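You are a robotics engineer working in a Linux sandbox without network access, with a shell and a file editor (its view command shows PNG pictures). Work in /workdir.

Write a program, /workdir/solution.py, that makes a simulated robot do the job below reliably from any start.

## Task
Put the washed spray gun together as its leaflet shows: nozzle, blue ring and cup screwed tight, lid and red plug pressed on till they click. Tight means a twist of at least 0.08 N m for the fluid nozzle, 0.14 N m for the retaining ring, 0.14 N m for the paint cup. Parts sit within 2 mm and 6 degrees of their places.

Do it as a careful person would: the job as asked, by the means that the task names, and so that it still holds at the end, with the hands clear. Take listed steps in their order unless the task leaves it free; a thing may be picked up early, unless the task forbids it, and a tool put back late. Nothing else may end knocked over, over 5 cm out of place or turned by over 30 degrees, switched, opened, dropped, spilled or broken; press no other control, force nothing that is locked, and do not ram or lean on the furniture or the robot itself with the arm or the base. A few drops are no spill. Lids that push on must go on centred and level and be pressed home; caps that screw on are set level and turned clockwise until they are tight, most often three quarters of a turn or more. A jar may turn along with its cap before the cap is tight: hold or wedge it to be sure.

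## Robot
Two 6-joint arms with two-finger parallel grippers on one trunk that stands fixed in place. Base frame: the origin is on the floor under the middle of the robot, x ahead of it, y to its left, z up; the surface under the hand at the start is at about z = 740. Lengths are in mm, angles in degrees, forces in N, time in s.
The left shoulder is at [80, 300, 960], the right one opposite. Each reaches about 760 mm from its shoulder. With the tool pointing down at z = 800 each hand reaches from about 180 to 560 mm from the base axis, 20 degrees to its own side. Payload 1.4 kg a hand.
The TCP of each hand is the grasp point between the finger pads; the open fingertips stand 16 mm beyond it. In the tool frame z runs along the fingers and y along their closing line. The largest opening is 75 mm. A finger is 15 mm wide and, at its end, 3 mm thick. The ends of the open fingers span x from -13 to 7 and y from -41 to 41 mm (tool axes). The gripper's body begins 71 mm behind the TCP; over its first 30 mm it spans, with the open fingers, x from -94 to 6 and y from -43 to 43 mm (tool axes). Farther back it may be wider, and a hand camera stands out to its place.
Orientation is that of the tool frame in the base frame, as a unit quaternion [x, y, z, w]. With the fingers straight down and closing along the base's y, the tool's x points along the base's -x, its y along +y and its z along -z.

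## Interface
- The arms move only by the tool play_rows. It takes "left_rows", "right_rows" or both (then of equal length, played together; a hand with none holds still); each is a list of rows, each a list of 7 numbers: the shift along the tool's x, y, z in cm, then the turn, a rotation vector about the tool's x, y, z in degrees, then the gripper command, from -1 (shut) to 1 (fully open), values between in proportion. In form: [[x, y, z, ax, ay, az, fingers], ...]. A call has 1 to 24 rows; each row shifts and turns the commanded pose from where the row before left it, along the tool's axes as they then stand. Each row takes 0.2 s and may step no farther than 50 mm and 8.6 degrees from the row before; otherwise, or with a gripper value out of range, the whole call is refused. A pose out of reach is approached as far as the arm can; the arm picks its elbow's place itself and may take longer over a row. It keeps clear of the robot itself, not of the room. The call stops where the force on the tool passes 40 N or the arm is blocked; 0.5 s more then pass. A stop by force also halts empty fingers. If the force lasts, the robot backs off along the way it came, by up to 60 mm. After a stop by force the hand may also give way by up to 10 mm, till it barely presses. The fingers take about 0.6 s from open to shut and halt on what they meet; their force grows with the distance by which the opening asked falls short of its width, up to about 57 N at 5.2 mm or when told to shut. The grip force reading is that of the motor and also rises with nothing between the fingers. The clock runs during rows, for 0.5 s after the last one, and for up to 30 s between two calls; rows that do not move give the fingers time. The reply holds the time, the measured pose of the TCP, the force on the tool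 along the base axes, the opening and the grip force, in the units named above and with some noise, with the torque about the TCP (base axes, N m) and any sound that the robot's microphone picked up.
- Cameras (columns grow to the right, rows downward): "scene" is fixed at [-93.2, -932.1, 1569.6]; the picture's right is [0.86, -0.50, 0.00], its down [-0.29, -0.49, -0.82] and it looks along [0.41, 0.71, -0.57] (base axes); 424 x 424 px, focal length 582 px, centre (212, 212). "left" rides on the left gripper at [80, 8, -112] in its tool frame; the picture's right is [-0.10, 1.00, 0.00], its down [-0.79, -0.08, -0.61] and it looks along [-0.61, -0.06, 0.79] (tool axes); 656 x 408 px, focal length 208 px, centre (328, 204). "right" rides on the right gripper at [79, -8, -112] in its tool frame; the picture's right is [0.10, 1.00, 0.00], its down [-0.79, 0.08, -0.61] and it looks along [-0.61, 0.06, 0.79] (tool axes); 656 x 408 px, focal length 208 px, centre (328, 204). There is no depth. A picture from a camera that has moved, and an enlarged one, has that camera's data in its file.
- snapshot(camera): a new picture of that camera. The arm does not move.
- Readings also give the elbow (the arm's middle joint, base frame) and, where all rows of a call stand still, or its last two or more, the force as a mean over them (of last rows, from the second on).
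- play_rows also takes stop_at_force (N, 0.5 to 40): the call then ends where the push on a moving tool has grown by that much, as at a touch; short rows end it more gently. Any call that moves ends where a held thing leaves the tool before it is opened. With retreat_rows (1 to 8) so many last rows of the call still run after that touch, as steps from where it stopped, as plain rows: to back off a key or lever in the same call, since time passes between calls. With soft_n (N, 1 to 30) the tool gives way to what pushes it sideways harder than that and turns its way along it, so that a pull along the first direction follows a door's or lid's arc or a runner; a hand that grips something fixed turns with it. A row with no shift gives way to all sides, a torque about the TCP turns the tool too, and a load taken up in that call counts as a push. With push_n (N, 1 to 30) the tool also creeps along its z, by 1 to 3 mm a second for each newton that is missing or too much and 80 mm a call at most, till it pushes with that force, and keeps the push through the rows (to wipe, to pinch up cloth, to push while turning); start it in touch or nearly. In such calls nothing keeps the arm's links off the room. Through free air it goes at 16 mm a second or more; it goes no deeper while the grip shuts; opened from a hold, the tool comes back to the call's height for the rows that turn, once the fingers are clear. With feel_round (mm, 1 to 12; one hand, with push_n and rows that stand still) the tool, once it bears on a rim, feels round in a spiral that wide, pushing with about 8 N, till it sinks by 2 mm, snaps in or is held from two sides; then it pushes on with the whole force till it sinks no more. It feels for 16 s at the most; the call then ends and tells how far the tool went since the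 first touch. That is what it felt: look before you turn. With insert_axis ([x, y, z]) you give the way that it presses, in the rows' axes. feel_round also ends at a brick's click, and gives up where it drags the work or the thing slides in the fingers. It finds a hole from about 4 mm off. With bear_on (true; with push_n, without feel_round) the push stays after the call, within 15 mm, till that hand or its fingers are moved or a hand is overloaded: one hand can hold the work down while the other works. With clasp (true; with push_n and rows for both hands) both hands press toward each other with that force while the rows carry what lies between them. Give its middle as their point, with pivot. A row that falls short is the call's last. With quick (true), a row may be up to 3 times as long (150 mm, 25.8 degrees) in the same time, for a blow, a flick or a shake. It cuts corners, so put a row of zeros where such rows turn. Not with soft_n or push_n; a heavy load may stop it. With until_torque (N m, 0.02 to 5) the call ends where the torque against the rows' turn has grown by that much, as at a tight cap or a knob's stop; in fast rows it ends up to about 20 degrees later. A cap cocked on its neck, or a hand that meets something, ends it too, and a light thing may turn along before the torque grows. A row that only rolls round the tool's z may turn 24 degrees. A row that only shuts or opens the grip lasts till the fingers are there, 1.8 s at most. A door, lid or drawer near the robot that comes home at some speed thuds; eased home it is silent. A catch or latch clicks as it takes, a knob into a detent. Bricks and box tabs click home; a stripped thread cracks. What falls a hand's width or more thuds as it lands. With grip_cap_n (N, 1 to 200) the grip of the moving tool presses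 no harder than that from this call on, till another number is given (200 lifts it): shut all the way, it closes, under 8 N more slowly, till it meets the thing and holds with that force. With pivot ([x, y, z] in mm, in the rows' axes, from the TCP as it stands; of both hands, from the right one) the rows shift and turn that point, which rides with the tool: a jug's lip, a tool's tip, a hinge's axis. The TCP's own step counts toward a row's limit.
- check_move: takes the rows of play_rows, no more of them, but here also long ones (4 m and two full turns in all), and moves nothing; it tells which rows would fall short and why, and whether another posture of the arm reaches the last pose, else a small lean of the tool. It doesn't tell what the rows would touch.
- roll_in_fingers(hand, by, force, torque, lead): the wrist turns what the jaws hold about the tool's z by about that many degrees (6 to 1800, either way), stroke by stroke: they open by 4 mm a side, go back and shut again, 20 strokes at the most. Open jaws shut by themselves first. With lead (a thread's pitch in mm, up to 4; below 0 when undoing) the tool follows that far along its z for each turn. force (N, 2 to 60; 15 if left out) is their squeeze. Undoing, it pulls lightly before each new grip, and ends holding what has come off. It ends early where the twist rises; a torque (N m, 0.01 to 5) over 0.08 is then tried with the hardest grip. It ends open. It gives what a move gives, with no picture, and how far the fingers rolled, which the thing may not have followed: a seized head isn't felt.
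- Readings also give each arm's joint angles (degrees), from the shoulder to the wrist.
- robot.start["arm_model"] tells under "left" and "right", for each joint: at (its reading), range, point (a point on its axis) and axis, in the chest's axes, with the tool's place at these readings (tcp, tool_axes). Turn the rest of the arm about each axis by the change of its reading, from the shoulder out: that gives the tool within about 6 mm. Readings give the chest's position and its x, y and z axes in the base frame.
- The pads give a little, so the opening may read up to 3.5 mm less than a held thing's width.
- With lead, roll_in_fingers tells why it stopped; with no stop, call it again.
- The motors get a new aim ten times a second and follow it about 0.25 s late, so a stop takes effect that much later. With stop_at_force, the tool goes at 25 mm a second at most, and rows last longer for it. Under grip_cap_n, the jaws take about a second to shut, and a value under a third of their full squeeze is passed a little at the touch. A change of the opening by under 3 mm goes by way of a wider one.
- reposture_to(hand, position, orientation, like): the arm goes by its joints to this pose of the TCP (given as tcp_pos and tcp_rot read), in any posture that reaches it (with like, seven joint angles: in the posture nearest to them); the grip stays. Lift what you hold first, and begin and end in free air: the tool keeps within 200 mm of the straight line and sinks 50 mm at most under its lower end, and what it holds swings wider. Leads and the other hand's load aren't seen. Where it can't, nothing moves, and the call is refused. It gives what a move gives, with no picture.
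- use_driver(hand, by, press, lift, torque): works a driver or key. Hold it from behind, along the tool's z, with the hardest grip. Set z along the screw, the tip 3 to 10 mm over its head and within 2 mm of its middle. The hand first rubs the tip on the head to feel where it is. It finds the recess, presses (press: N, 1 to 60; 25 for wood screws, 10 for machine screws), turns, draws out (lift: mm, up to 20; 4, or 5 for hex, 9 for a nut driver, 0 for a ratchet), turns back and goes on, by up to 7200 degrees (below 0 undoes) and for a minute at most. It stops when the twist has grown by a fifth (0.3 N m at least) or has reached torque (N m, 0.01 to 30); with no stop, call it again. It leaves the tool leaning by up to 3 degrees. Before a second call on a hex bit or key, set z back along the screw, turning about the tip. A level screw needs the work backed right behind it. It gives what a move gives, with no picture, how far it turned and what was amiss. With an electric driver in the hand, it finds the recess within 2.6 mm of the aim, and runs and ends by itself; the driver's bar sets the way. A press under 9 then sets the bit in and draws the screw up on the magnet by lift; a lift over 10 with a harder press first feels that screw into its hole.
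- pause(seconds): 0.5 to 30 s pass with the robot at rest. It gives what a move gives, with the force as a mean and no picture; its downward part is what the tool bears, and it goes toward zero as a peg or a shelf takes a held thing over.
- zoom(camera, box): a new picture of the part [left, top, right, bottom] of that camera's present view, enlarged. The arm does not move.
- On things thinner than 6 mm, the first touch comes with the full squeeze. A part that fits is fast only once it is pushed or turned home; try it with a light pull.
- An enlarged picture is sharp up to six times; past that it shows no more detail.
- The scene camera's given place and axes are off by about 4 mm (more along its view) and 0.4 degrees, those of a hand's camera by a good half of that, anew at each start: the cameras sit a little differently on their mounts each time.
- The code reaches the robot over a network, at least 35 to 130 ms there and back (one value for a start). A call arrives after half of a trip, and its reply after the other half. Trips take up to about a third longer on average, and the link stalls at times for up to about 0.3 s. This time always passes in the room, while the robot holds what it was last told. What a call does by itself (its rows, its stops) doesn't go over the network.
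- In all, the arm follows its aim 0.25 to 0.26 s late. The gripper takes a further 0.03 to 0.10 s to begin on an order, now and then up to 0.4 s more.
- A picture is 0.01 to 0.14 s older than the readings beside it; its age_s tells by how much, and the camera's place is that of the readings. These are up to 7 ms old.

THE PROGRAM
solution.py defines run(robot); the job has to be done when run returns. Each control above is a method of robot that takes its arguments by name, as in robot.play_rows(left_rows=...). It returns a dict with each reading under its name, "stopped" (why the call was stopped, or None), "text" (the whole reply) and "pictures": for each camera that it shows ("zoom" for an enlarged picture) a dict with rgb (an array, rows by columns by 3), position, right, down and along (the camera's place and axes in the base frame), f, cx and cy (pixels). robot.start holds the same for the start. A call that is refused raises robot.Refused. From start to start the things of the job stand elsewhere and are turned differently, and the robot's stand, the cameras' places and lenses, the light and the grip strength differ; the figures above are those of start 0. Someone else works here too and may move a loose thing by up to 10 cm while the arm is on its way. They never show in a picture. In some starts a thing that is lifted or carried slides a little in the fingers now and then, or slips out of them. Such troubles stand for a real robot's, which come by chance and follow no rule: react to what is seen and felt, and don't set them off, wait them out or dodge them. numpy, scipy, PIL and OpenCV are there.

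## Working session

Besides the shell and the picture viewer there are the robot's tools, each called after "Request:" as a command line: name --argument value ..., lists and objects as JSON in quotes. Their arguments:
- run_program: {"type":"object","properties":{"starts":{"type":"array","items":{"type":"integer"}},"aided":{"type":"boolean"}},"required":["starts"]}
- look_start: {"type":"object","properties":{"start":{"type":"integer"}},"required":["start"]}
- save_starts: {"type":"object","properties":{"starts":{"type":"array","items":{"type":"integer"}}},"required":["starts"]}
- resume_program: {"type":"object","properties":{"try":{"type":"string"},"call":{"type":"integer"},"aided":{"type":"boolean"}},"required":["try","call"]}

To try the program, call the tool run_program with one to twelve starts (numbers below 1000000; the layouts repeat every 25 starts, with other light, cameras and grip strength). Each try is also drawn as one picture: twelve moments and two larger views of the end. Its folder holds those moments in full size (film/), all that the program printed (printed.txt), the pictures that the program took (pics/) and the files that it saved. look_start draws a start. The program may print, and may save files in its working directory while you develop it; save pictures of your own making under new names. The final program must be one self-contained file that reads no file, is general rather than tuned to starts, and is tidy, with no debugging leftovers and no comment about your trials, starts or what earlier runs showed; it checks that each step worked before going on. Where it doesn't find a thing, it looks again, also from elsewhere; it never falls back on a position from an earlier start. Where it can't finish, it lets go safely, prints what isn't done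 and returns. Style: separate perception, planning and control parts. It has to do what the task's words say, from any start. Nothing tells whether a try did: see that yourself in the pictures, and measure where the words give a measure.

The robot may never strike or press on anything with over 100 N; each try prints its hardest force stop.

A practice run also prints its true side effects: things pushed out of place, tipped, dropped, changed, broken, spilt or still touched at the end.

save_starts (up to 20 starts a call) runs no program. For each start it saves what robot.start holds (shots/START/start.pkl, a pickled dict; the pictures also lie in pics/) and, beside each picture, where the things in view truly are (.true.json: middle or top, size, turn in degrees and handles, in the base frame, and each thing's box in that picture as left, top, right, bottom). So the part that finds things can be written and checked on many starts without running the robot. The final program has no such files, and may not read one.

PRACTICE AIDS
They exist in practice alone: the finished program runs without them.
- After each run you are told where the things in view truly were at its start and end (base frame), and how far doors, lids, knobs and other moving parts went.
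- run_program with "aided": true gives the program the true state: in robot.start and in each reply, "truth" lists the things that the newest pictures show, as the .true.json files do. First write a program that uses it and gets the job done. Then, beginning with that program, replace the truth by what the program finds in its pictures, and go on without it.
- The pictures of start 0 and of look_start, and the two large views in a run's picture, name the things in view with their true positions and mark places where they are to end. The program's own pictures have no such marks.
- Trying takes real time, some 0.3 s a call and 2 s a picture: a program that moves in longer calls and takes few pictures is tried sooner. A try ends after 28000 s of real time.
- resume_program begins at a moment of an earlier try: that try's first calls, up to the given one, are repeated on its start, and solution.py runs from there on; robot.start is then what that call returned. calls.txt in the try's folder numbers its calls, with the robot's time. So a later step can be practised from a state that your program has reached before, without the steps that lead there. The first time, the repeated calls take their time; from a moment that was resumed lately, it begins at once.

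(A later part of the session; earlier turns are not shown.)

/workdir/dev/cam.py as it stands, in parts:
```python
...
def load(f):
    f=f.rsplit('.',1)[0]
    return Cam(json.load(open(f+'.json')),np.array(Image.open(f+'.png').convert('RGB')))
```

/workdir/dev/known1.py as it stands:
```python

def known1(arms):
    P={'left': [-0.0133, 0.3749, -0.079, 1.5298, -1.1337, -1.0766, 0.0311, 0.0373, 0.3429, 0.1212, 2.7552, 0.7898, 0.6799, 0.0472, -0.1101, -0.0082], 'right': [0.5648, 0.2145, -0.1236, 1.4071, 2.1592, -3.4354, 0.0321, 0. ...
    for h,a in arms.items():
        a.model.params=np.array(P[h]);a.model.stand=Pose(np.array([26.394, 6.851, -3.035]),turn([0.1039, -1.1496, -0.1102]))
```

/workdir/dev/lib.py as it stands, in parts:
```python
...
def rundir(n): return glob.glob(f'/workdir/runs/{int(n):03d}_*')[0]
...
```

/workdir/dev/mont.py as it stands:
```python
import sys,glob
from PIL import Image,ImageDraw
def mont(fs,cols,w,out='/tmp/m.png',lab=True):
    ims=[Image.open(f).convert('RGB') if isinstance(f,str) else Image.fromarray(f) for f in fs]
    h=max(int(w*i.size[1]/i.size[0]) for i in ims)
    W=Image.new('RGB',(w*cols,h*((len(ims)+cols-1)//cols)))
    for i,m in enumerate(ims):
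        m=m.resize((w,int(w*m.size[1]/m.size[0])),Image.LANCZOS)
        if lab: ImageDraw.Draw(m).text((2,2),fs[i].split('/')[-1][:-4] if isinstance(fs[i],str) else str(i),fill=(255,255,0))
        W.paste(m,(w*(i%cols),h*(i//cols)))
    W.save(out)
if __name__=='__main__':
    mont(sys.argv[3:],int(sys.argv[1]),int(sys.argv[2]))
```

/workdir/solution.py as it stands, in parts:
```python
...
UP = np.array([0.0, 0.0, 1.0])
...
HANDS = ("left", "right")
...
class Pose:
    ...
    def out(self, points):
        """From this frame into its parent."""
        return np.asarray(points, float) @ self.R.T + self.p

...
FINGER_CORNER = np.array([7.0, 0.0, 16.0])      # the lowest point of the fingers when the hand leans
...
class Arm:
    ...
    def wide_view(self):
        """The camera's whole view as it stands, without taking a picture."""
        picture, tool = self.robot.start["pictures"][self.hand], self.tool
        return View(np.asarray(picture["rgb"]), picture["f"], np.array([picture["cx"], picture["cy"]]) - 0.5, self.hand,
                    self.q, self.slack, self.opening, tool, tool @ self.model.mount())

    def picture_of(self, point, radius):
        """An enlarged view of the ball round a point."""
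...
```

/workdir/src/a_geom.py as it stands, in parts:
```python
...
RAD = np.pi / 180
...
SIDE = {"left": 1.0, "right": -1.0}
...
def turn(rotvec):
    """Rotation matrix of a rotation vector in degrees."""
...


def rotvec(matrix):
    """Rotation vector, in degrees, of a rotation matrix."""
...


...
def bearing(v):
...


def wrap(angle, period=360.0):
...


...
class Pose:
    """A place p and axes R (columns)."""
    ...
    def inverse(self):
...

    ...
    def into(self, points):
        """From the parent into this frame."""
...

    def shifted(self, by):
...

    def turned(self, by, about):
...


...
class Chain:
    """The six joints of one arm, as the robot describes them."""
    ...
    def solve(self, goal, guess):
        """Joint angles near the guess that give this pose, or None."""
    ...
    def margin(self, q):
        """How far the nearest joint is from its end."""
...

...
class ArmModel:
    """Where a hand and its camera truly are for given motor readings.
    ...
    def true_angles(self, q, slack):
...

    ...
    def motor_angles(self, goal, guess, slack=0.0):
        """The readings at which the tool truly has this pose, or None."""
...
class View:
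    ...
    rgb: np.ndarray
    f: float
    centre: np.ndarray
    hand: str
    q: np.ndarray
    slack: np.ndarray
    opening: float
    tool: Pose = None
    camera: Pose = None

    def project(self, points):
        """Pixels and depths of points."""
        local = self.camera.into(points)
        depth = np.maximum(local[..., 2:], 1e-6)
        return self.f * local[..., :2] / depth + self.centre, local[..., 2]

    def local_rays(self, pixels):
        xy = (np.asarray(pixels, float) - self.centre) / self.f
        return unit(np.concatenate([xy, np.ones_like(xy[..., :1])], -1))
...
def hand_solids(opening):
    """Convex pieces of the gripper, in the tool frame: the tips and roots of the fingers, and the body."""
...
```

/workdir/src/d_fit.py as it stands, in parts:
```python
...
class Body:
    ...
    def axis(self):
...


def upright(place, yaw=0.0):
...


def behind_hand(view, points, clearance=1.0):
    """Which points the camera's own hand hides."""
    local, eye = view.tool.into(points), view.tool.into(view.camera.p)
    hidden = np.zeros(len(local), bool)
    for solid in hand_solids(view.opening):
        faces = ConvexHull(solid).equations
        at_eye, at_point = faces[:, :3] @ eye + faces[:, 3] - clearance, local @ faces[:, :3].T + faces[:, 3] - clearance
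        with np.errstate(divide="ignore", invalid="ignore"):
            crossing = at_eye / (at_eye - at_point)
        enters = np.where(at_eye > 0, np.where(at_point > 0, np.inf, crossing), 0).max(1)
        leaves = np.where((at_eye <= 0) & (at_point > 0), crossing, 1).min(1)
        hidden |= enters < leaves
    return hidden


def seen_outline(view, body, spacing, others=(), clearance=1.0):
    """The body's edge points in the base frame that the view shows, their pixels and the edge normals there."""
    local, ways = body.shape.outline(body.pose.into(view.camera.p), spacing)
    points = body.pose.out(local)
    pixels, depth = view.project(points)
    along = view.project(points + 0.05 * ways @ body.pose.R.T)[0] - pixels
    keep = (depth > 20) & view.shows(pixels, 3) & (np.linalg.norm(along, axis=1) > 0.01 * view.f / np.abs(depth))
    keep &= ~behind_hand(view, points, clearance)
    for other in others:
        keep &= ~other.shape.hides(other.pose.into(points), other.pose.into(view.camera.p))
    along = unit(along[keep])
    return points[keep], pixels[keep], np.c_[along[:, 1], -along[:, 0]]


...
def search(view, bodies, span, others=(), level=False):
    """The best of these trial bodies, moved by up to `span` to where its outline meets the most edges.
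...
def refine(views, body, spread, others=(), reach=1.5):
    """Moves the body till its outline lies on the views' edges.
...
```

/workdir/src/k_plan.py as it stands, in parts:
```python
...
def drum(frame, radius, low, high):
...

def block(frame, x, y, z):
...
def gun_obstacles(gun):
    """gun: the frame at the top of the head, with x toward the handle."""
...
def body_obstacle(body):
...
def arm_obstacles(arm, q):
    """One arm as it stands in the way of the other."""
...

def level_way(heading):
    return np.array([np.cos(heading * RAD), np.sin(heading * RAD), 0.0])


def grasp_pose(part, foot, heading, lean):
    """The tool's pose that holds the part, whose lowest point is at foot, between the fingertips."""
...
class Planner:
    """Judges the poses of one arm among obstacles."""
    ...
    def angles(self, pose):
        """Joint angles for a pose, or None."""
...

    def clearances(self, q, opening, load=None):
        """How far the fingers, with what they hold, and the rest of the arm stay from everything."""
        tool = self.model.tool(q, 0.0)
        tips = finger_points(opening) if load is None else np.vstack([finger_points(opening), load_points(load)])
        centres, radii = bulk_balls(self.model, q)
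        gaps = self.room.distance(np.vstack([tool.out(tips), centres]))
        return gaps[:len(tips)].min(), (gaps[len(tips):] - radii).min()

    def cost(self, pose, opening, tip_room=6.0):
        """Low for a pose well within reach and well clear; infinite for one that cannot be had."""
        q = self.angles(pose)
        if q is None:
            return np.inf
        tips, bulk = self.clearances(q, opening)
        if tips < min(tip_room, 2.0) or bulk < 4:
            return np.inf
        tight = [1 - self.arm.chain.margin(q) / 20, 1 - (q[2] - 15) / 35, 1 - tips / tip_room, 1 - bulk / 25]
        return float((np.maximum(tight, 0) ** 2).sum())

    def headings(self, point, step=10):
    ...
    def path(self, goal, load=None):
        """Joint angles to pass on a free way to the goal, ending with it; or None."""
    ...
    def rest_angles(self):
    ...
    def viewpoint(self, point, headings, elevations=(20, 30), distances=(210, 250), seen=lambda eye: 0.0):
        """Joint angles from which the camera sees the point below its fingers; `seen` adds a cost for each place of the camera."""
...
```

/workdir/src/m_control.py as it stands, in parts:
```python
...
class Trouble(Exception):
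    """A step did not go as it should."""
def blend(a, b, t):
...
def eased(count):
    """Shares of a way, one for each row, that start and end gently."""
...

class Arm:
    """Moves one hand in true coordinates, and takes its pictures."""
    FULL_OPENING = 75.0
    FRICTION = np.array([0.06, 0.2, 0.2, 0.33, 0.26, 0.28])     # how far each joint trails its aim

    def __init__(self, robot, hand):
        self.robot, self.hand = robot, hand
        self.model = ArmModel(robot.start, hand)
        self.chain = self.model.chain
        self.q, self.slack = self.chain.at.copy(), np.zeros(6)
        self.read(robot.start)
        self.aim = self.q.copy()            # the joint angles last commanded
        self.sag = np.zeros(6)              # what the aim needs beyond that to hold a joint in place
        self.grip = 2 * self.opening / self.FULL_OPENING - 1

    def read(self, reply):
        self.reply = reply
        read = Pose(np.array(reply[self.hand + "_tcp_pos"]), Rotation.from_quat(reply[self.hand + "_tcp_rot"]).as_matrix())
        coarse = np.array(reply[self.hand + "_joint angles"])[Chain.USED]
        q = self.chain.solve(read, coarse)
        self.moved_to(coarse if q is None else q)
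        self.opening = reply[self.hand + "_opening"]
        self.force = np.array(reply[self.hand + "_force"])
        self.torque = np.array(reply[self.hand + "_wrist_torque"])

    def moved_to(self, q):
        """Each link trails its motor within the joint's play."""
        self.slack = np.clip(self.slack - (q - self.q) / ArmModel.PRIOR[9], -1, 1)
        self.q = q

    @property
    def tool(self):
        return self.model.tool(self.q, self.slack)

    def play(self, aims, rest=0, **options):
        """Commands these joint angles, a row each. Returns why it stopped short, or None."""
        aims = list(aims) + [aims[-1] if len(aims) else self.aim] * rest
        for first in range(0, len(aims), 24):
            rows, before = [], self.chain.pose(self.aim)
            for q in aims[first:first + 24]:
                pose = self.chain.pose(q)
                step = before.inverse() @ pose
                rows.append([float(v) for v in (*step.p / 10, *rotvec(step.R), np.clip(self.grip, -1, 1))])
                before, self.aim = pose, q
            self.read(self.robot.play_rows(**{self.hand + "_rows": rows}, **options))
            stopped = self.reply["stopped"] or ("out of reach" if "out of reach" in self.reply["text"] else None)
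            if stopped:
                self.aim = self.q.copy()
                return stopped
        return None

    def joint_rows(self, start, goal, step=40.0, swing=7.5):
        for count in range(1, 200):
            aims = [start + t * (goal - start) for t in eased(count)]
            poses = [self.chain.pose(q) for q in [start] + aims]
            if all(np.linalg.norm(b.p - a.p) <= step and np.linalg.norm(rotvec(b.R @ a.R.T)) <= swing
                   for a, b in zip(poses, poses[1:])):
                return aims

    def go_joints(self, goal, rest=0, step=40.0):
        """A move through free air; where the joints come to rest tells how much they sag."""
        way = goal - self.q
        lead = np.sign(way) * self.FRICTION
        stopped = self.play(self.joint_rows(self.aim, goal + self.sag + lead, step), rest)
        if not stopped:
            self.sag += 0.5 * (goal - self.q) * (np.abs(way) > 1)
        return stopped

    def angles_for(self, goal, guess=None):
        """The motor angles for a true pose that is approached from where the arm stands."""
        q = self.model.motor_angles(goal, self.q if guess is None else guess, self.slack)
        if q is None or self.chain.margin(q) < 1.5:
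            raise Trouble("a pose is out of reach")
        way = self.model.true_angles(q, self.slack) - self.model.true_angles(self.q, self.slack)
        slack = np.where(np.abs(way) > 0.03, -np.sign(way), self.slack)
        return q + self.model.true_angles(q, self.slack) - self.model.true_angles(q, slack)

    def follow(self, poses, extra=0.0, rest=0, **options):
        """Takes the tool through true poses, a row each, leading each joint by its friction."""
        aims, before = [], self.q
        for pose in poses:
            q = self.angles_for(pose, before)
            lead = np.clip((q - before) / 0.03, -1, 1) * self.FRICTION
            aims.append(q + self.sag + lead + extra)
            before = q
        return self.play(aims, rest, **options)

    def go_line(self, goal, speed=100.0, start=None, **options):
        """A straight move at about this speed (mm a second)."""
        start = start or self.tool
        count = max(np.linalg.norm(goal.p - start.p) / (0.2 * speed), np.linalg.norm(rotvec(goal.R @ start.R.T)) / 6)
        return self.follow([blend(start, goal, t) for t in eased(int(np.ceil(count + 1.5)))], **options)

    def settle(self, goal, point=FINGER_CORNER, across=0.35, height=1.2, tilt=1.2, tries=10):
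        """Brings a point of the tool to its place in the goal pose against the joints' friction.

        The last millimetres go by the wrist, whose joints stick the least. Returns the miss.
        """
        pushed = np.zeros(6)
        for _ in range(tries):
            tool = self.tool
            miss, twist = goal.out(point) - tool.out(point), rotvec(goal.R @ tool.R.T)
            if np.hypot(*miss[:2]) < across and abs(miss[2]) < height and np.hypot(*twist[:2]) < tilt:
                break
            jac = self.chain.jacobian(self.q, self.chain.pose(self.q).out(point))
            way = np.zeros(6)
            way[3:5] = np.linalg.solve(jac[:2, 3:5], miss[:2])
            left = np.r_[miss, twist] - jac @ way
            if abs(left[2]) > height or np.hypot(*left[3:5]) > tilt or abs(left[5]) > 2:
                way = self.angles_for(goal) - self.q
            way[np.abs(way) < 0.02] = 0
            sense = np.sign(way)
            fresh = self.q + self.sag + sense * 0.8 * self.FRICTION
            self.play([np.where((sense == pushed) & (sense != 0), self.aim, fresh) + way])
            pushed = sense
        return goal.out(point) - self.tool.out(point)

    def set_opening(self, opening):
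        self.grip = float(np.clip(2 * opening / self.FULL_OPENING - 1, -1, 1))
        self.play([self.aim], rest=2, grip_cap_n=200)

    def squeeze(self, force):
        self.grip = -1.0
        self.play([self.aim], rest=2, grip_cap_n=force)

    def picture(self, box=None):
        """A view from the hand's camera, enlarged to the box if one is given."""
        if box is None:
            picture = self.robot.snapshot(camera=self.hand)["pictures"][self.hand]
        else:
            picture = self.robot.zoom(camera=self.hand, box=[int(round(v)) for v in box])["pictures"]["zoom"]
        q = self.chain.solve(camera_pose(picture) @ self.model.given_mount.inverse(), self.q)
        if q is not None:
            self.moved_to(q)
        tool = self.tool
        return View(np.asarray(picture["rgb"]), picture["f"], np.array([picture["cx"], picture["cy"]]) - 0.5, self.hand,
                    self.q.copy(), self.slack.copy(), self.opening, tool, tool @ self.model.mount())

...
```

```bash
cd /workdir; python3 - <<'E'
s=open('/workdir/src/m_control.py').read()
a=s.index("class Arm:");b=s.index("    def picture(self")
new='''class Arm:
    """Moves one hand in true coordinates, and takes its pictures."""
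    FULL_OPENING = 75.0
    FRICTION = np.array([0.06, 0.17, 0.1, 0.2, 0.15, 0.22])     # how far each joint trails its aim

    def __init__(self, robot, hand):
        self.robot, self.hand = robot, hand
        self.model = ArmModel(robot.start, hand)
        self.chain = self.model.chain
        self.q, self.slack = self.chain.at.copy(), np.zeros(6)
        self.read(robot.start)
        self.aim = self.q.copy()            # the joint angles that the last command asks for
        self.doubt = 1.0                    # how unsure that is, as a share of the scatter of one move
        self.grip = 2 * self.opening / self.FULL_OPENING - 1
        self.load = None                    # the held body, in the tool's frame

    def read(self, reply):
        self.reply = reply
        read = Pose(np.array(reply[self.hand + "_tcp_pos"]), Rotation.from_quat(reply[self.hand + "_tcp_rot"]).as_matrix())
        coarse = np.array(reply[self.hand + "_joint angles"])[Chain.USED]
        q = self.chain.solve(read, coarse)
        self.moved_to(coarse if q is None else q)
        self.opening = reply[self.hand + "_opening"]
        self.force = np.array(reply[self.hand + "_force"])
        self.torque = np.array(reply[self.hand + "_wrist_torque"])

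    def moved_to(self, q):
        """Each link trails its motor within the joint's play."""
        self.slack = np.clip(self.slack - (q - self.q) / ArmModel.PRIOR[9], -1, 1)
        self.q = q

    @property
    def tool(self):
        return self.model.tool(self.q, self.slack)

    @property
    def held(self):
        return Body(self.load.shape, self.tool @ self.load.pose)

    def play(self, aims, rest=0, **options):
        """Commands these joint angles, a row each, and then rows that stand still. Returns why it stopped short, or None."""
        aims = list(aims) + [None] * rest
        for first in range(0, len(aims), 24):
            rows, before = [], self.chain.pose(self.aim)
            for q in aims[first:first + 24]:
                row = np.zeros(6)
                if q is not None:       # the robot takes shifts to a tenth of a millimetre
                    step = before.inverse() @ self.chain.pose(q)
                    row = np.round(np.r_[step.p / 10, rotvec(step.R)], 2)
                    before, self.aim = before @ Pose(10 * row[:3], turn(row[3:])), q
                rows.append([*row.tolist(), float(np.clip(self.grip, -1, 1))])
            self.read(self.robot.play_rows(**{self.hand + "_rows": rows}, **options))
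            stopped = self.reply["stopped"] or ("out of reach" if "out of reach" in self.reply["text"] else None)
            exact = self.chain.solve(before, self.aim)
            if stopped or exact is None or "push_n" in options or "soft_n" in options:
                self.aim, self.doubt = self.q.copy(), 2.0
            else:
                self.aim = exact
            if stopped:
                return stopped
        return None

    def learn(self, expected, way):
        """Where the joints come to rest in free air tells what the command truly asks for."""
        self.doubt += 0.04 + np.abs(way).max() / 40
        gain = self.doubt / (1 + self.doubt)
        self.aim, self.doubt = self.aim + gain * (self.q - expected), self.doubt * (1 - gain)

    def joint_rows(self, start, goal, step=40.0, swing=7.5):
        for count in range(1, 200):
            aims = [start + t * (goal - start) for t in eased(count)]
            poses = [self.chain.pose(q) for q in [start] + aims]
            if all(np.linalg.norm(b.p - a.p) <= step and np.linalg.norm(rotvec(b.R @ a.R.T)) <= swing
                   for a, b in zip(poses, poses[1:])):
                return aims

    def go_joints(self, path, rest=0):
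        """A move through free air by way of these joint angles."""
        way = path[-1] - ([self.q] + path)[-2]
        corners = [self.aim] + path[:-1] + [path[-1] + np.sign(way) * self.FRICTION]
        stopped = self.play([q for a, b in zip(corners, corners[1:]) for q in self.joint_rows(a, b)], rest)
        if not stopped:
            self.learn(path[-1], way)
        return stopped

    def angles_for(self, goal, guess=None):
        """The motor angles for a true pose that is approached from where the arm stands."""
        q = self.model.motor_angles(goal, self.q if guess is None else guess, self.slack)
        if q is None or self.chain.margin(q) < 1.5:
            raise Trouble("a pose is out of reach")
        way = self.model.true_angles(q, self.slack) - self.model.true_angles(self.q, self.slack)
        slack = np.where(np.abs(way) > 0.03, -np.sign(way), self.slack)
        return q + self.model.true_angles(q, self.slack) - self.model.true_angles(q, slack)

    def follow(self, poses, free=True, rest=0, **options):
        """Takes the tool through true poses, a row each, leading each joint by its friction."""
        aims, first, before = [], self.q, self.q
        for pose in poses:
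            q = self.angles_for(pose, before)
            aims.append(q + np.clip((q - before) / 0.1, -1, 1) * self.FRICTION)
            before = q
        stopped = self.play(aims, rest, **options)
        if free and not stopped:
            self.learn(before, before - first)
        return stopped

    def go_line(self, goal, speed=100.0, start=None, **options):
        """A straight move at about this speed (mm a second)."""
        start = start or self.tool
        count = max(np.linalg.norm(goal.p - start.p) / (0.2 * speed), np.linalg.norm(rotvec(goal.R @ start.R.T)) / 6)
        return self.follow([blend(start, goal, t) for t in eased(int(np.ceil(count + 1.5)))], **options)

    def settle(self, goal, point=FINGER_CORNER, across=0.6, height=1.0, tries=10):
        """Brings a point of the tool to its place in the goal pose; each move scatters, so it may take several. Returns the miss."""
        for _ in range(tries):
            miss = goal.out(point) - self.tool.out(point)
            if np.hypot(*miss[:2]) < across and abs(miss[2]) < height and np.linalg.norm(rotvec(goal.R @ self.tool.R.T)) < 1:
                break
            self.go_line(goal, 25) if np.linalg.norm(miss) > 4 else self.follow([goal])
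        return goal.out(point) - self.tool.out(point)

    def set_opening(self, opening):
        self.grip = float(np.clip(2 * opening / self.FULL_OPENING - 1, -1, 1))
        self.play([], rest=2, grip_cap_n=200)

    def squeeze(self, force):
        self.grip = -1.0
        self.play([], rest=2, grip_cap_n=force)

'''
open('/workdir/src/m_control.py','w').write(s[:a]+new+s[b:])
E
cat > src/n_bench.py <<'E'


class Bench:
    """What is known of the bench and the things on it."""

    def __init__(self):
        self.table = 0.0
        self.parts = {}         # name: Body, for parts that are not in a hand
        self.places = {}        # head and inlet
        self.fixtures = []

    @property
    def gun(self):
        head, inlet = (self.places[name].pose.p for name in ("head", "inlet"))
        return upright(head, bearing(head - inlet))

    def obstacles(self, without=()):
        table = block(upright([0, 0, self.table]), (200, 1500), (-1500, 1500), (-60, 0))
        parts = [body_obstacle(body) for name, body in self.parts.items() if name not in without]
        return [table] + self.fixtures + gun_obstacles(self.gun) + parts
E
cat > dev/world1.py <<'E'

def world1(bench):
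    bench.table=740.
    T={'gasket':(455,142,756,0),'baffle':(381,163,740,0),'air cap':(569,129,740,-80),'filter':(535,-235,751,0),'strainer':(331,-219,740,0),'nozzle':(511,225,740,-83+30),'ring':(605,232,740,0),'cup':(535,-290,748,0),'lid':(360,-335,740,0),'plug':(620,-225,746,0)}
    for n,t in T.items(): bench.parts[n]=Body(PARTS[n].shape,upright(t[:3],t[3]))
    bench.places={'head':Body(HEAD,upright([473.5,-59.5,921])),'inlet':Body(INLET,upright([474.7,-144.8,868.5]))}
    g=upright([455,142,740]);f=upright([535,-262,740]);p=upright([620,-225,740])
    bench.fixtures=[drum(g,34,0,8),drum(g,11,0,16),block(f,(-34,34),(-68,62),(0,22)),drum(p,30,0,12),
        block(Pose(np.array([785,-71,873.]),turn([0,0,-7])@turn([0,30,0])),(-2,10),(-212,212),(-152,152))]
E
cat > /tmp/a.py <<'E'
import sys;sys.path.insert(0,'/workdir/dev')
from lib import *
for f in ('known1','world1'): exec(open(f'/workdir/dev/{f}.py').read())
class R: start=pickle.load(open('shots/1/start.pkl','rb'))
arms={h:Arm(R,h) for h in HANDS};known1(arms);B=Bench();world1(B)
t=time.time()
for n,p in PARTS.items():
    A=arms[p.hand];P=Planner(A,B.obstacles([n]));foot=B.parts[n].pose.p;seat=B.places[p.place].pose.p+UP*p.seat
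    print(n)
    for lean in (5,15,25,35,45,55):
        o=[]
        for pt in (foot,seat):
            H=P.headings(pt);o.append('%4d '%H[0]+''.join('.' if not np.isfinite(c) else str(min(9,int(c*10))) for c in [P.cost(grasp_pose(p,pt,h,lean),p.width+12) for h in H]))
        print('  ',lean,*o,end=' |')
        if lean==25: print()
    print()
print(time.time()-t)
E
python3 /tmp/a.py
```

```text
gasket
   5  -91 ..............0 -111 ............... |   15  -91 30016.......... -111 ............... |   25  -91 0000003........ -111 ...621101129... |
   35  -91 00000001...3... -111 .4000000000007. |   45  -91 0000000004..... -111 .0000000000000. |   55  -91 ............... -111 100000000000006 |
baffle
   5  -93 ............... -111 ............... |   15  -93 ............... -111 ............... |   25  -93 ............... -111 ....3110113.... |
   35  -93 ............... -111 .600000000000.. |   45  -93 ............... -111 .0000000000000. |   55  -93 ............... -111 200000000000009 |
nozzle
   5  -79 333333333333333 -111 ............... |   15  -79 333333333333333 -111 ............... |   25  -79 33333333333333. -111 ....6211239.... |
   35  -79 33333333333335. -111 ..00000000001.. |   45  -79 44444444447745. -111 .0000000000000. |   55  -79 ............... -111 40000000000000. |
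air cap
   5  -88 ............... -111 ............... |   15  -88 100000000002... -111 ............... |   25  -88 00000000015.... -111 ....932224..... |
   35  -88 0000000002..... -111 ..00000000001.. |   45  -88 0013100354..... -111 .0000000000000. |   55  -88 ............... -111 50000000000000. |
ring
   5  -77 ............... -111 ............... |   15  -77 .5432221222346. -111 ............... |   25  -77 211111111111112 -111 ...620000129... |
   35  -77 111111111111333 -111 .3000000000008. |   45  -77 11111111117..7. -111 .0000000000000. |   55  -77 ............... -111 100000000000006 |
filter
   5  -62 ..........43323  -49 000000000000000 |   15  -62 ...........5544  -49 000000000000000 |   25  -62 ...............  -49 000000000000000 |
   35  -62 ...............  -49 000000000000000 |   45  -62 ...77..5.......  -49 100000000000000 |   55  -62 .....59........  -49 510000000000000 |
cup
   5  -68 000000000000000  -49 000000000000000 |   15  -68 000000000000000  -49 000000000000000 |   25  -68 .50000000000000  -49 000000000000000 |
   35  -68 ..1000000000000  -49 000000000000000 |   45  -68 ..1000000000000  -49 000000000000000 |   55  -68 ..0000000000000  -49 000000000000000 |
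strainer
   5  -53 000000000000000  -49 666677777776666 |   15  -53 000000000000000  -49 210000000000012 |   25  -53 000000000000000  -49 000000000000000 |
   35  -53 000000000000000  -49 000000000000000 |   45  -53 000013444310002  -49 000000000000000 |   55  -53 ...89..........  -49 000000000000000 |
lid
   5  -76 222222222222222  -49 555566666665555 |   15  -76 222222222222222  -49 100000000000002 |   25  -76 222222222222222  -49 000000000000000 |
   35  -76 222222222222222  -49 000000000000000 |   45  -76 ..5334555433333  -49 000000000000000 |   55  -76 ...............  -49 000000000000000 |
plug
   5  -62 ...............  -49 ............... |   15  -62 ...............  -49 531000000000135 |   25  -62 ...............  -49 100000000000002 |
   35  -62 ...............  -49 000000000000000 |   45  -62 ...............  -49 000000000000000 |   55  -62 ...............  -49 000000000000000 |
7.562983512878418
```

```bash
cd /workdir; python3 - <<'E'
s=open('/workdir/src/k_plan.py').read()
s=s.replace('''    def clearances(self, q, opening, load=None):
        """How far the fingers, with what they hold, and the rest of the arm stay from everything."""''','''    def clearances(self, q, opening, load=None, graze=0.0):
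        """How far the fingers, with what they hold, and the rest of the arm stay from everything.

        The fingers count as `graze` higher than they are, where they are meant to come near what is below.
        """''')
s=s.replace("np.vstack([tool.out(tips), centres])","np.vstack([tool.out(tips) + graze * UP, centres])")
s=s.replace("tips, bulk = self.clearances(q, opening)\n","tips, bulk = self.clearances(q, opening, graze=4.0)\n")
s+='''
    def turning_span(self, part, foot, lean):
        """The widest run of headings in which the hand can hold the part at this place, and the cost of each."""
        headings = self.headings(foot)
        costs = np.array([self.cost(grasp_pose(part, foot, heading, lean), part.width + 2 * FINGER_GAP) for heading in headings])
        runs = [list(run) for good, run in itertools.groupby(range(len(costs)), lambda n: costs[n] < 0.45) if good]
        run = max(runs, key=len, default=[])
        return headings[run], costs[run]

    def grasps(self, part, body, seat, yaw):
        """Ways to take the part and bring it to its seat, the best first. yaw: how it has to stand there, or None."""
        found, its_yaw = [], bearing(body.pose.R[:, 0])
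        takes = self.headings(body.pose.p)
        if part.shape.period == 60:     # by two flats
            takes = takes[7] + wrap(its_yaw - takes[7], 60) + np.array([-60, 0, 60])
        for lean in range(10, 56, 5):
            take_costs = [self.cost(grasp_pose(part, body.pose.p, take, lean), part.width + 2 * FINGER_GAP) for take in takes]
            if not np.isfinite(min(take_costs)):
                continue
            span, costs = self.turning_span(part, seat, lean)
            if len(span) < (8 if part.fit == "screw" else 2):
                continue
            middle = (span[0] + span[-1]) / 2
            for take, cost in zip(takes, take_costs):
                put = middle if yaw is None else middle + wrap(take + yaw - its_yaw - middle, 180)
                cost += np.interp(put, span, costs, np.inf, np.inf) + ((put - middle) / 80) ** 2
                cost += ((lean - 30) / 50) ** 2 + ((take - np.median(takes)) / 200) ** 2
                cost += max(0, 1 - np.ptp(span) / (100 if part.fit == "screw" else 50))
                if np.isfinite(cost):
                    found.append((cost, Grasp(take, lean, put, (span[0], span[-1]))))
        return [grasp for _, grasp in sorted(found, key=lambda pair: pair[0])]
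'''
s=s.replace('''def level_way(heading):''','''FINGER_GAP = 6.0        # between each open finger and the part


@dataclass
class Grasp:
    take: float         # the heading of the hand where it takes the part
    lean: float
    put: float          # its heading at the gun
    span: tuple         # the headings that it can have there


def level_way(heading):''')
open('/workdir/src/k_plan.py','w').write(s)
E
cat > src/p_job.py <<'E'


class Job:
    def __init__(self, robot):
        self.arms = {hand: Arm(robot, hand) for hand in HANDS}
        self.bench = Bench()

    def other(self, arm):
        return self.arms["left" if arm.hand == "right" else "right"]

    def planner(self, arm, without=()):
        other = self.other(arm)
        load = [body_obstacle(other.held)] if other.load else []
        return Planner(arm, self.bench.obstacles(without) + arm_obstacles(other, other.q) + load)

    def travel(self, arm, goal):
        """Takes the arm on a free way to a pose or to joint angles."""
        planner = self.planner(arm)
        q = planner.angles(goal) if isinstance(goal, Pose) else goal
        path = None if q is None else planner.path(q, arm.load)
        if path is None:
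            raise Trouble("no free way")
        stopped = arm.go_joints(path)
        if stopped:
            raise Trouble(stopped)

    def rest(self, arm):
        self.travel(arm, self.planner(arm).rest_angles())

    def seat(self, part):
        return self.bench.places[part.place].pose.p + part.seat * UP

    def around(self, without=()):
        return [b for n, b in self.bench.parts.items() if n not in without] + list(self.bench.places.values())

    def pick(self, part):
        arm, body = self.arms[part.hand], self.bench.parts[part.name]
        yaw = bearing(self.bench.gun.R[:, 0]) if part.name == "air cap" else None
        grasp = Planner(arm, self.bench.obstacles([part.name])).grasps(part, body, self.seat(part), yaw)[0]
        above = UP * (part.shape.top - part.pinch + 25)
        arm.set_opening(part.width + 2 * FINGER_GAP)
        self.travel(arm, grasp_pose(part, body.pose.p, grasp.take, grasp.lean).shifted(above))
        others = self.around([part.name])
        views = [arm.picture_of(body.middle, part.shape.reach + 12)]
        yaws = np.arange(-20, 21, 5) if part.shape.period else [0]
        body, score = search(views[0], [Body(body.shape, body.pose.turned(UP * y, body.middle)) for y in yaws], 6, others, level=True)
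        fit = refine(views, body, [3, 3, 0.7, 0, 0, 10], others)
        print(part.name, grasp, 'seen', fit.body.pose.p, bearing(fit.body.pose.R[:, 0]), round(fit.support, 2), fit.count)
        body = fit.body
        if part.shape.period == 60:
            grasp.take += wrap(bearing(body.pose.R[:, 0]) - grasp.take, 60)
        goal = grasp_pose(part, body.pose.p, grasp.take, grasp.lean)
        arm.go_line(goal.shifted(above))
        print(arm.go_line(goal.shifted(UP * 3), 40), arm.settle(goal, across=0.8))
        views.append(arm.picture_of(body.middle, part.shape.reach + 6))
        fit = refine(views[1:], body, [1.5, 1.5, 1.5, 0, 0, 3], others)
        print(' low', fit.body.pose.p, round(fit.support, 2), fit.count)
        body = fit.body
        goal = grasp_pose(part, body.pose.p, grasp.take, grasp.lean)
        print(' settle', arm.settle(goal, across=0.8))
        arm.squeeze(part.squeeze)
        print(' opening', arm.opening, arm.reply[arm.hand + '_gripper_force'], arm.force)
        held = arm.tool.inverse() @ body.pose
        arm.load = Body(body.shape, held.shifted(-held.p * [0, 1, 0]))
        del self.bench.parts[part.name]
        print(' lift', arm.go_line(arm.tool.shifted(UP * 15), 25), arm.go_line(arm.tool.shifted(UP * 35), 60), arm.opening)
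        return grasp

    def watch(self, arm, point):
        """Sets the other hand's camera where it sees the point from the side of this one's."""
        watcher, facing = self.other(arm), bearing(point - arm.wide_view().camera.p)
        planner = self.planner(watcher)
        apart = lambda eye: ((abs(wrap(bearing(point - eye) - facing)) - 70) / 40) ** 2
        q = planner.viewpoint(point, facing + SIDE[arm.hand] * np.arange(40, 101, 10), seen=apart)
        if q is None:
            raise Trouble("no viewpoint")
        self.travel(watcher, q)

    def measure(self, part, wide=False):
        """Finds the held part against its place."""
        arm, place = self.arms[part.hand], self.bench.places[part.place]
        held = arm.held
        point, size = (held.middle + place.middle) / 2, np.linalg.norm(held.middle - place.middle) / 2 + max(held.shape.reach, place.shape.reach)
        views = [a.picture_of(point, size) for a in (arm, self.other(arm))]
        fixed = [b for b in self.around() if b is not place]
        for view in views:
            seen, _ = search(view, [place], 4, fixed + [held])
            fit = refine([view], seen, [1, 1, 1, 0, 0, 0], fixed + [held], reach=1.0)
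            print('  place', view.hand, fit.body.pose.p - place.pose.p, round(fit.support, 2), fit.count)
            view.camera, view.tool = (p.shifted(place.pose.p - fit.body.pose.p) for p in (view.camera, view.tool))
        views[1].foreign = (views[0].tool, views[0].opening)
        fit = refine(views, held, [2, 2, 2, 3, 3, 5], fixed + [place], reach=2.5)
        print('  part', fit.body.pose.p - place.pose.p, 'moved', fit.body.pose.p - held.pose.p, 'tilt', fit.body.axis[:2] / RAD, round(fit.support, 2), fit.count)
        arm.load = Body(held.shape, arm.tool.inverse() @ fit.body.pose)
        self.shown = (views, [fit.body, place])
        return fit

    def holding(self, part, height, heading):
        """The tool's pose in which the held part stands upright over its place."""
        arm = self.arms[part.hand]
        tool, held = arm.tool, arm.held
        tool = tool.turned(np.cross(held.axis, UP) / RAD, held.pose.p)
        tool = tool.turned(UP * wrap(heading - bearing(np.cross(tool.R[:, 1], UP))), held.pose.p)
        return tool.shifted(self.bench.places[part.place].pose.p + height * UP - held.pose.p)
E
python3 - <<'E'
s=open('/workdir/src/a_geom.py').read()
s=s.replace("    camera: Pose = None\n","    camera: Pose = None\n    foreign: tuple = None       # the pose and opening of the other hand, where that is in the picture\n")
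open('/workdir/src/a_geom.py','w').write(s)
s=open('/workdir/src/d_fit.py').read()
a=s.index("def behind_hand");b=s.index("def seen_outline")
s=s[:a]+'''def behind_hand(view, points, clearance=1.0):
    """Which points the hands hide."""
    hidden = np.zeros(len(points), bool)
    for tool, opening in [(view.tool, view.opening)] + [view.foreign] * bool(view.foreign):
        local, eye = tool.into(points), tool.into(view.camera.p)
        for solid in hand_solids(opening):
            faces = ConvexHull(solid).equations
            at_eye, at_point = faces[:, :3] @ eye + faces[:, 3] - clearance, local @ faces[:, :3].T + faces[:, 3] - clearance
            with np.errstate(divide="ignore", invalid="ignore"):
                crossing = at_eye / (at_eye - at_point)
            enters = np.where(at_eye > 0, np.where(at_point > 0, np.inf, crossing), 0).max(1)
            leaves = np.where((at_eye <= 0) & (at_point > 0), crossing, 1).min(1)
            hidden |= enters < leaves
    return hidden


'''+s[b:]
open('/workdir/src/d_fit.py','w').write(s)
E
cat > dev/rec.py <<'E'

import pickle,glob,traceback
from PIL import Image
np.set_printoptions(precision=2,suppress=True,linewidth=200)
LOG=[];VIEWS=[];BASE=[0];SHOTS=[]
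class Rec:
    def __init__(s,robot,start=None): s.r=robot; s.start=start or robot.start; s.Refused=robot.Refused; s.truth=robot.start.get('truth')
    def __getattr__(s,n):
        f=getattr(s.r,n)
        def g(**k):
            o=f(**k)
            LOG.append((n,k,{a:b for a,b in o.items() if a!='pictures'}))
            if 'truth' in o: s.truth=o['truth']
            for l in o.get('text','').split('\n'):
                if l and l.split(':')[0] not in o and 'allow a turn' not in l and not l.startswith(('stopped','picture','left ','right ','zoom')): print('   >>',BASE[0]+len(LOG),l[:200])
            return o
        return g
_pic=Arm.picture
def _picture(s,box=None):
    v=_pic(s,box); v.call=BASE[0]+len(LOG); VIEWS.append(v); return v
Arm.picture=_picture
def plain(o):
    if isinstance(o,Pose): return ('Pose',o.p,o.R)
    if isinstance(o,Body): return ('Body',[n for n,s in SHAPES().items() if s is o.shape][0],plain(o.pose))
    if isinstance(o,(Obstacle,Grasp)): return ('D',type(o).__name__,{k:plain(v) for k,v in vars(o).items()})
    if isinstance(o,dict): return {k:plain(v) for k,v in o.items()}
    if isinstance(o,list): return [plain(v) for v in o]
    return o
def SHAPES(): return {**{n:p.shape for n,p in PARTS.items()},'head':HEAD,'inlet':INLET}
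def unplain(o):
    if isinstance(o,tuple) and o and isinstance(o[0],str):
        if o[0]=='Pose': return Pose(o[1],o[2])
        if o[0]=='Body': return Body(SHAPES()[o[1]],unplain(o[2]))
        if o[0]=='D': return globals()[o[1]](**unplain(o[2]))
    if isinstance(o,dict): return {k:unplain(v) for k,v in o.items()}
    if isinstance(o,list): return [unplain(v) for v in o]
    return o
def mark(J,tag,**extra):
    n=BASE[0]+len(LOG);print('== mark',tag,'call',n)
    st={k:v for k,v in J.arms['left'].robot.start.items()}
    pickle.dump(dict(n=n,start=st,bench=plain(vars(J.bench)),extra=plain(extra),arms={h:plain({**{k:v for k,v in vars(a).items() if k not in('robot','model','chain','reply')},'params':a.model.params,'stand':a.model.stand}) for h,a in J.arms.items()}),open(f'mark_{tag}.pkl','wb'))
def restore(robot,run,tag):
    d=pickle.load(open(glob.glob(f'/workdir/runs/{run:03d}_*')[0]+f'/mark_{tag}.pkl','rb'));BASE[0]=d['n']
    J=Job(Rec(robot,d['start']));vars(J.bench).update(unplain(d['bench']))
    for h,a in J.arms.items():
        v=unplain(d['arms'][h]);a.model.params=v.pop('params');a.model.stand=v.pop('stand');vars(a).update(v)
    return J,unplain(d['extra'])
def show(views,bodies,size=400,crop=None):
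    for v in views:
        im=v.rgb.copy()
        for b,col in zip(bodies,[(255,0,255),(0,255,255)]+[(255,255,0)]*9):
            _,px,_=seen_outline(v,b,1.2,[o for o in bodies if o is not b])
            for p in px: cv2.circle(im,tuple(np.round(p*16).astype(int).tolist()),12,col,-1,cv2.LINE_AA,4)
        im=np.ascontiguousarray(im[::-1,::-1]);cv2.putText(im,str(v.call),(4,16),0,.5,(255,255,0));SHOTS.append(im)
def dump(**extra):
    vs=[dict(f=v.f,centre=v.centre,hand=v.hand,q=v.q,slack=v.slack,opening=v.opening,tool=(v.tool.p,v.tool.R),camera=(v.camera.p,v.camera.R),call=v.call,foreign=v.foreign and (v.foreign[0].p,v.foreign[0].R,v.foreign[1])) for v in VIEWS]
    pickle.dump(dict(log=LOG,views=vs,**extra),open('log.pkl','wb'))
    for i,im in enumerate(SHOTS): Image.fromarray(im).save(f'shot{i:03d}.jpg',quality=92)
def run(robot):
    try: experiment(robot)
    except Exception: print(traceback.format_exc()[-900:])
    dump()
E
cat > dev/x.py <<'E'

def put_set(J,part,grasp,top):
    A=J.arms[part.hand];place=J.bench.places[part.place]
    J.travel(A,J.holding(part,top+30,grasp.put))
    A.go_line(J.holding(part,top+6,grasp.put),40)
    J.watch(A,place.pose.p+UP*top)
    J.measure(part);show(*J.shown)
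    A.settle(J.holding(part,part.entry+3,grasp.put),A.load.pose.p)
    J.measure(part);show(*J.shown)
def lower(J,part,grasp,z,step=3,force=12):
    A=J.arms[part.hand];place=J.bench.places[part.place];h=(A.held.pose.p-place.pose.p)[2]
    while h>z:
        h0=h;h=max(z,h-step)
        r=A.go_line(J.holding(part,h,grasp.put),10,start=J.holding(part,h0,grasp.put),free=False,stop_at_force=force)
        print('   down',round(h,1),A.held.pose.p-place.pose.p,A.force,A.opening,r and r[:60])
        if r: return r
def experiment(robot):
    J=Job(Rec(robot));known1(J.arms);world1(J.bench);L,R=J.arms['left'],J.arms['right']
    J.rest(R)
    for name in ('gasket','baffle'):
        part=PARTS[name];grasp=J.pick(part);show(VIEWS[-2:],[])
        put_set(J,part,grasp,0);mark(J,name,grasp=grasp)
        lower(J,part,grasp,part.seat+(4 if name=='gasket' else 0))
        L.set_opening(part.width+12);L.load=None
        L.go_line(L.tool.shifted(UP*40),40)
        J.bench.parts[name]=b=Body(part.shape,upright(J.seat(part)))
        show([a.picture_of(b.middle,30) for a in (L,R)],[b,J.bench.places['head']])
        print([t for t in L.robot.truth or [] if name in t['name']])
        mark(J,name+'_done')
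E
cat > build.sh <<'E'
cd /workdir; cat src/*.py dev/rec.py dev/known1.py dev/world1.py ${1:-dev/x.py} > solution.py; python3 -c "import ast;ast.parse(open('/workdir/solution.py').read())"
E
sh build.sh
```

```text
(no output)
```

Request:
run_program --starts '[1]' --aided true

```text
start 1: the program ran to its end; ended at 78 s after 64 calls; force stops 0; side effects: none; picture: runs/014_start1/film.png
truly, at the start (base frame, mm): head gasket middle [455.0, 142.0, 758.0], turned -90.0 degrees; air baffle middle [381.0, 163.0, 744.0], turned -104.0 degrees; air cap middle [569.0, 129.0, 757.0], turned -80.0 degrees; stick filter middle [535.0, -235.0, 765.0], turned -90.0 degrees; paint strainer middle [331.0, -219.0, 750.0], turned -86.0 degrees; fluid nozzle middle [511.0, 225.0, 751.0], turned -83.0 degrees; retaining ring middle [605.0, 232.0, 752.0], turned -81.0 degrees; paint cup middle [535.0, -290.0, 790.0], turned -90.0 degrees; cup lid middle [360.0, -335.0, 751.0], turned -95.0 degrees; vent plug middle [620.0, -225.0, 755.0], turned -90.0 degrees; holly diamond middle [500.0, 300.0, 746.0], turned -7.0 degrees; walnut diamond middle [495.0, 370.0, 746.0], turned 5.0 degrees; walnut diamond middle [610.0, 300.0, 746.0], turned 3.0 degrees; holly diamond middle [605.0, 370.0, 746.0], turned -4.0 degrees; padauk square middle [705.0, 295.0, 746.0], turned -95.0 degrees; candle stand top middle [590.0, 545.0, 753.0], turned -90.0 degrees
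truly, at the end (base frame, mm): head gasket middle [475.0, -60.0, 902.0], turned -97.0 degrees; air baffle middle [475.0, -60.0, 908.0], turned -127.0 degrees; air cap middle [569.0, 129.0, 757.0], turned -80.0 degrees; paint strainer middle [331.0, -219.0, 750.0], turned -86.0 degrees; fluid nozzle middle [511.0, 225.0, 751.0], turned -83.0 degrees; retaining ring middle [605.0, 232.0, 752.0], turned -81.0 degrees; paint cup middle [535.0, -290.0, 790.0], turned -90.0 degrees; vent plug middle [620.0, -225.0, 755.0], turned -90.0 degrees; spray gun leaflet middle [785.0, -71.0, 873.0], turned -96.0 degrees; holly diamond middle [500.0, 300.0, 746.0], turned -7.0 degrees; walnut diamond middle [610.0, 300.0, 746.0], turned 3.0 degrees
gasket Grasp(take=np.float64(-31.80140948635181), lean=30, put=np.float64(-41.00394072815993), span=(np.float64(-91.00394072815993), np.float64(8.996059271840068))) seen [454.7  143.22 756.13] 4.0472222295689084e-18 0.9 379
None [-0.42  0.33 -0.01]
 low [454.59 142.64 756.53] 0.88 379
 settle [-0.02 -0.35  0.58]
 opening 32.3 10.9 [-0.8 -0.4  0.6]
 lift None None 32.3
  place left [0.62 1.53 1.06] 0.94 199
  place right [ 1.66 -2.73  0.76] 0.92 206
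  part [-2.41  0.54  4.91] moved [-0.1  -1.36 -0.96] tilt [-0.16 -0.05] 0.9 484
  place left [-0.    0.48  0.43] 0.92 165
  place right [ 1.7  -2.53  0.73] 0.86 184
  part [ 0.53  1.03 -5.5 ] moved [0.42 1.01 0.44] tilt [-0.22  0.17] 0.94 477
== mark gasket call 26
   down -8.5 [ 0.89  0.46 -5.8 ] [ 3.7 -3.8  1.4] 32.3 None
   down -11.5 [ 1.85 -0.14 -4.63] [-2.8  1.9 -1.7] 32.3 None
   down -14.5 [ 1.84 -0.14 -4.53] [-2.3  2.5 -0.9] 32.3 out of reach
[{'name': 'head gasket', 'centre': [476.0, -60.0, 910.0], 'size': [33.0, 33.0, 4.0], 'yaw': -100.0, 'tilt': 30, 'foot_top_z': [899.0, 921.0]}]
== mark gasket_done call 33
baffle Grasp(take=np.float64(-23.112366681803763), lean=30, put=np.float64(-46.00394072815993), span=(np.float64(-91.00394072815993), np.float64(-1.0039407281599324))) seen [380.59 165.24 740.37] 2.027971163244692e-18 0.87 385
None [0.07 0.54 0.75]
 low [380.21 164.63 740.57] 0.92 384
 settle [ 0.05 -0.    0.82]
 opening 32.0 13.8 [-0.6  0.   0.2]
 lift None None 32.0
  place left [-0.06  0.33  0.64] 0.73 126
  place right [ 0.95 -1.55  1.  ] 0.65 122
  part [0.42 1.47 3.55] moved [ 0.47 -0.35 -2.72] tilt [-0.13 -0.04] 0.93 494
  place left [-0.28 -0.15 -0.22] 0.83 81
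  place right [ 0.85 -1.35  1.1 ] 0.7 73
  part [-0.25  0.73 -3.43] moved [-0.31  0.48  1.18] tilt [0.05 0.16] 0.93 489
== mark baffle call 55
   down -6.4 [-0.33 -0.4  -4.72] [ 2.9 -2.3  1. ] 31.7 None
   down -9.4 [-0.05 -0.6  -9.43] [-0.1  1.1 -0.5] 31.7 None
   down -12.4 [ -0.15   0.02 -11.73] [ 5.1 -3.9  0.6] 31.7 None
   down -15.4 [  0.    -0.34 -14.44] [ 3.6 -3.4  1.4] 31.7 None
   down -16.7 [ -0.06  -0.19 -16.04] [ 0.8 -0.2 -0.7] 31.7 None
[{'name': 'air baffle', 'centre': [475.0, -60.0, 908.0], 'size': [33.0, 33.0, 9.0], 'yaw': -127.0, 'tilt': 0, 'foot_top_z': [904.0, 913.0]}]
== mark baffle_done call 64
```

```bash
cd /workdir; cat > dev/calls.py <<'E'
import sys;sys.path.insert(0,'/workdir/dev')
from lib import *
run=rundir(sys.argv[1]);D=pickle.load(open(run+'/log.pkl','rb'));a,b=int(sys.argv[2]),int(sys.argv[3]);base=int(sys.argv[4]) if len(sys.argv)>4 else 0
for i in range(a-base,b-base+1):
    n,k,r=D['log'][i-1]
    h='left' if 'left_rows' in k else 'right' if 'right_rows' in k else None
    if not h: print(i+base,n);continue
    print(i+base,h,len(k[h+'_rows']),{x:y for x,y in k.items() if 'rows' not in x},r[h+'_tcp_pos'],r[h+'_joint angles'],r[h+'_force'],r[h+'_wrist_torque'],r[h+'_opening'],[l for l in r['text'].split('\n') if l.split(':')[0] not in r and 'allow a turn' not in l])
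E
python3 dev/calls.py 14 24 31; cat > dev/shots.py <<'E'
import sys,glob;sys.path.insert(0,'/workdir/dev')
from lib import rundir
from mont import mont
fs=sorted(glob.glob(rundir(sys.argv[1])+'/shot*.jpg'));a=[int(x) for x in sys.argv[2:]]+[None]*4
fs=fs[a[0]:a[1]];mont(fs,a[2] or 4,a[3] or 400,lab=False);print(len(fs))
E
python3 dev/shots.py 14
```

```text
24 left 1 {} [472.4, -64.6, 937.3] [41.5, 45.2, 0.0, 54.6, 47.9, 90.5, 2.0] [0.7, -1.1, 0.1] [0.02, -0.01, 0.0] 32.3 []
25 zoom
26 zoom
27 left 3 {'stop_at_force': 12} [472.6, -64.7, 937.0] [41.4, 45.0, 0.0, 55.0, 47.4, 90.4, 2.0] [3.7, -3.8, 1.4] [0.05, 0.03, -0.02] 32.3 []
28 left 3 {'stop_at_force': 12} [473.6, -65.1, 938.2] [41.4, 45.1, 0.0, 54.7, 47.4, 90.4, 2.0] [-2.8, 1.9, -1.7] [0.03, 0.02, 0.0] 32.3 []
29 left 3 {'stop_at_force': 12} [473.6, -65.1, 938.3] [41.4, 45.1, 0.0, 54.7, 47.4, 90.4, 2.0] [-2.3, 2.5, -0.9] [0.04, -0.02, 0.0] 32.3 []
30 left 2 {'grip_cap_n': 200} [473.6, -65.5, 936.7] [41.4, 44.9, 0.0, 55.4, 46.8, 90.3, 2.0] [4.5, -3.6, 1.7] [0.05, -0.01, 0.03] 45.4 []
31 left 7 {} [473.7, -65.4, 977.2] [41.4, 46.6, 0.0, 43.2, 56.9, 90.3, 2.0] [-5.3, 4.9, -2.7] [-0.02, -0.07, -0.03] 45.4 []
16
```

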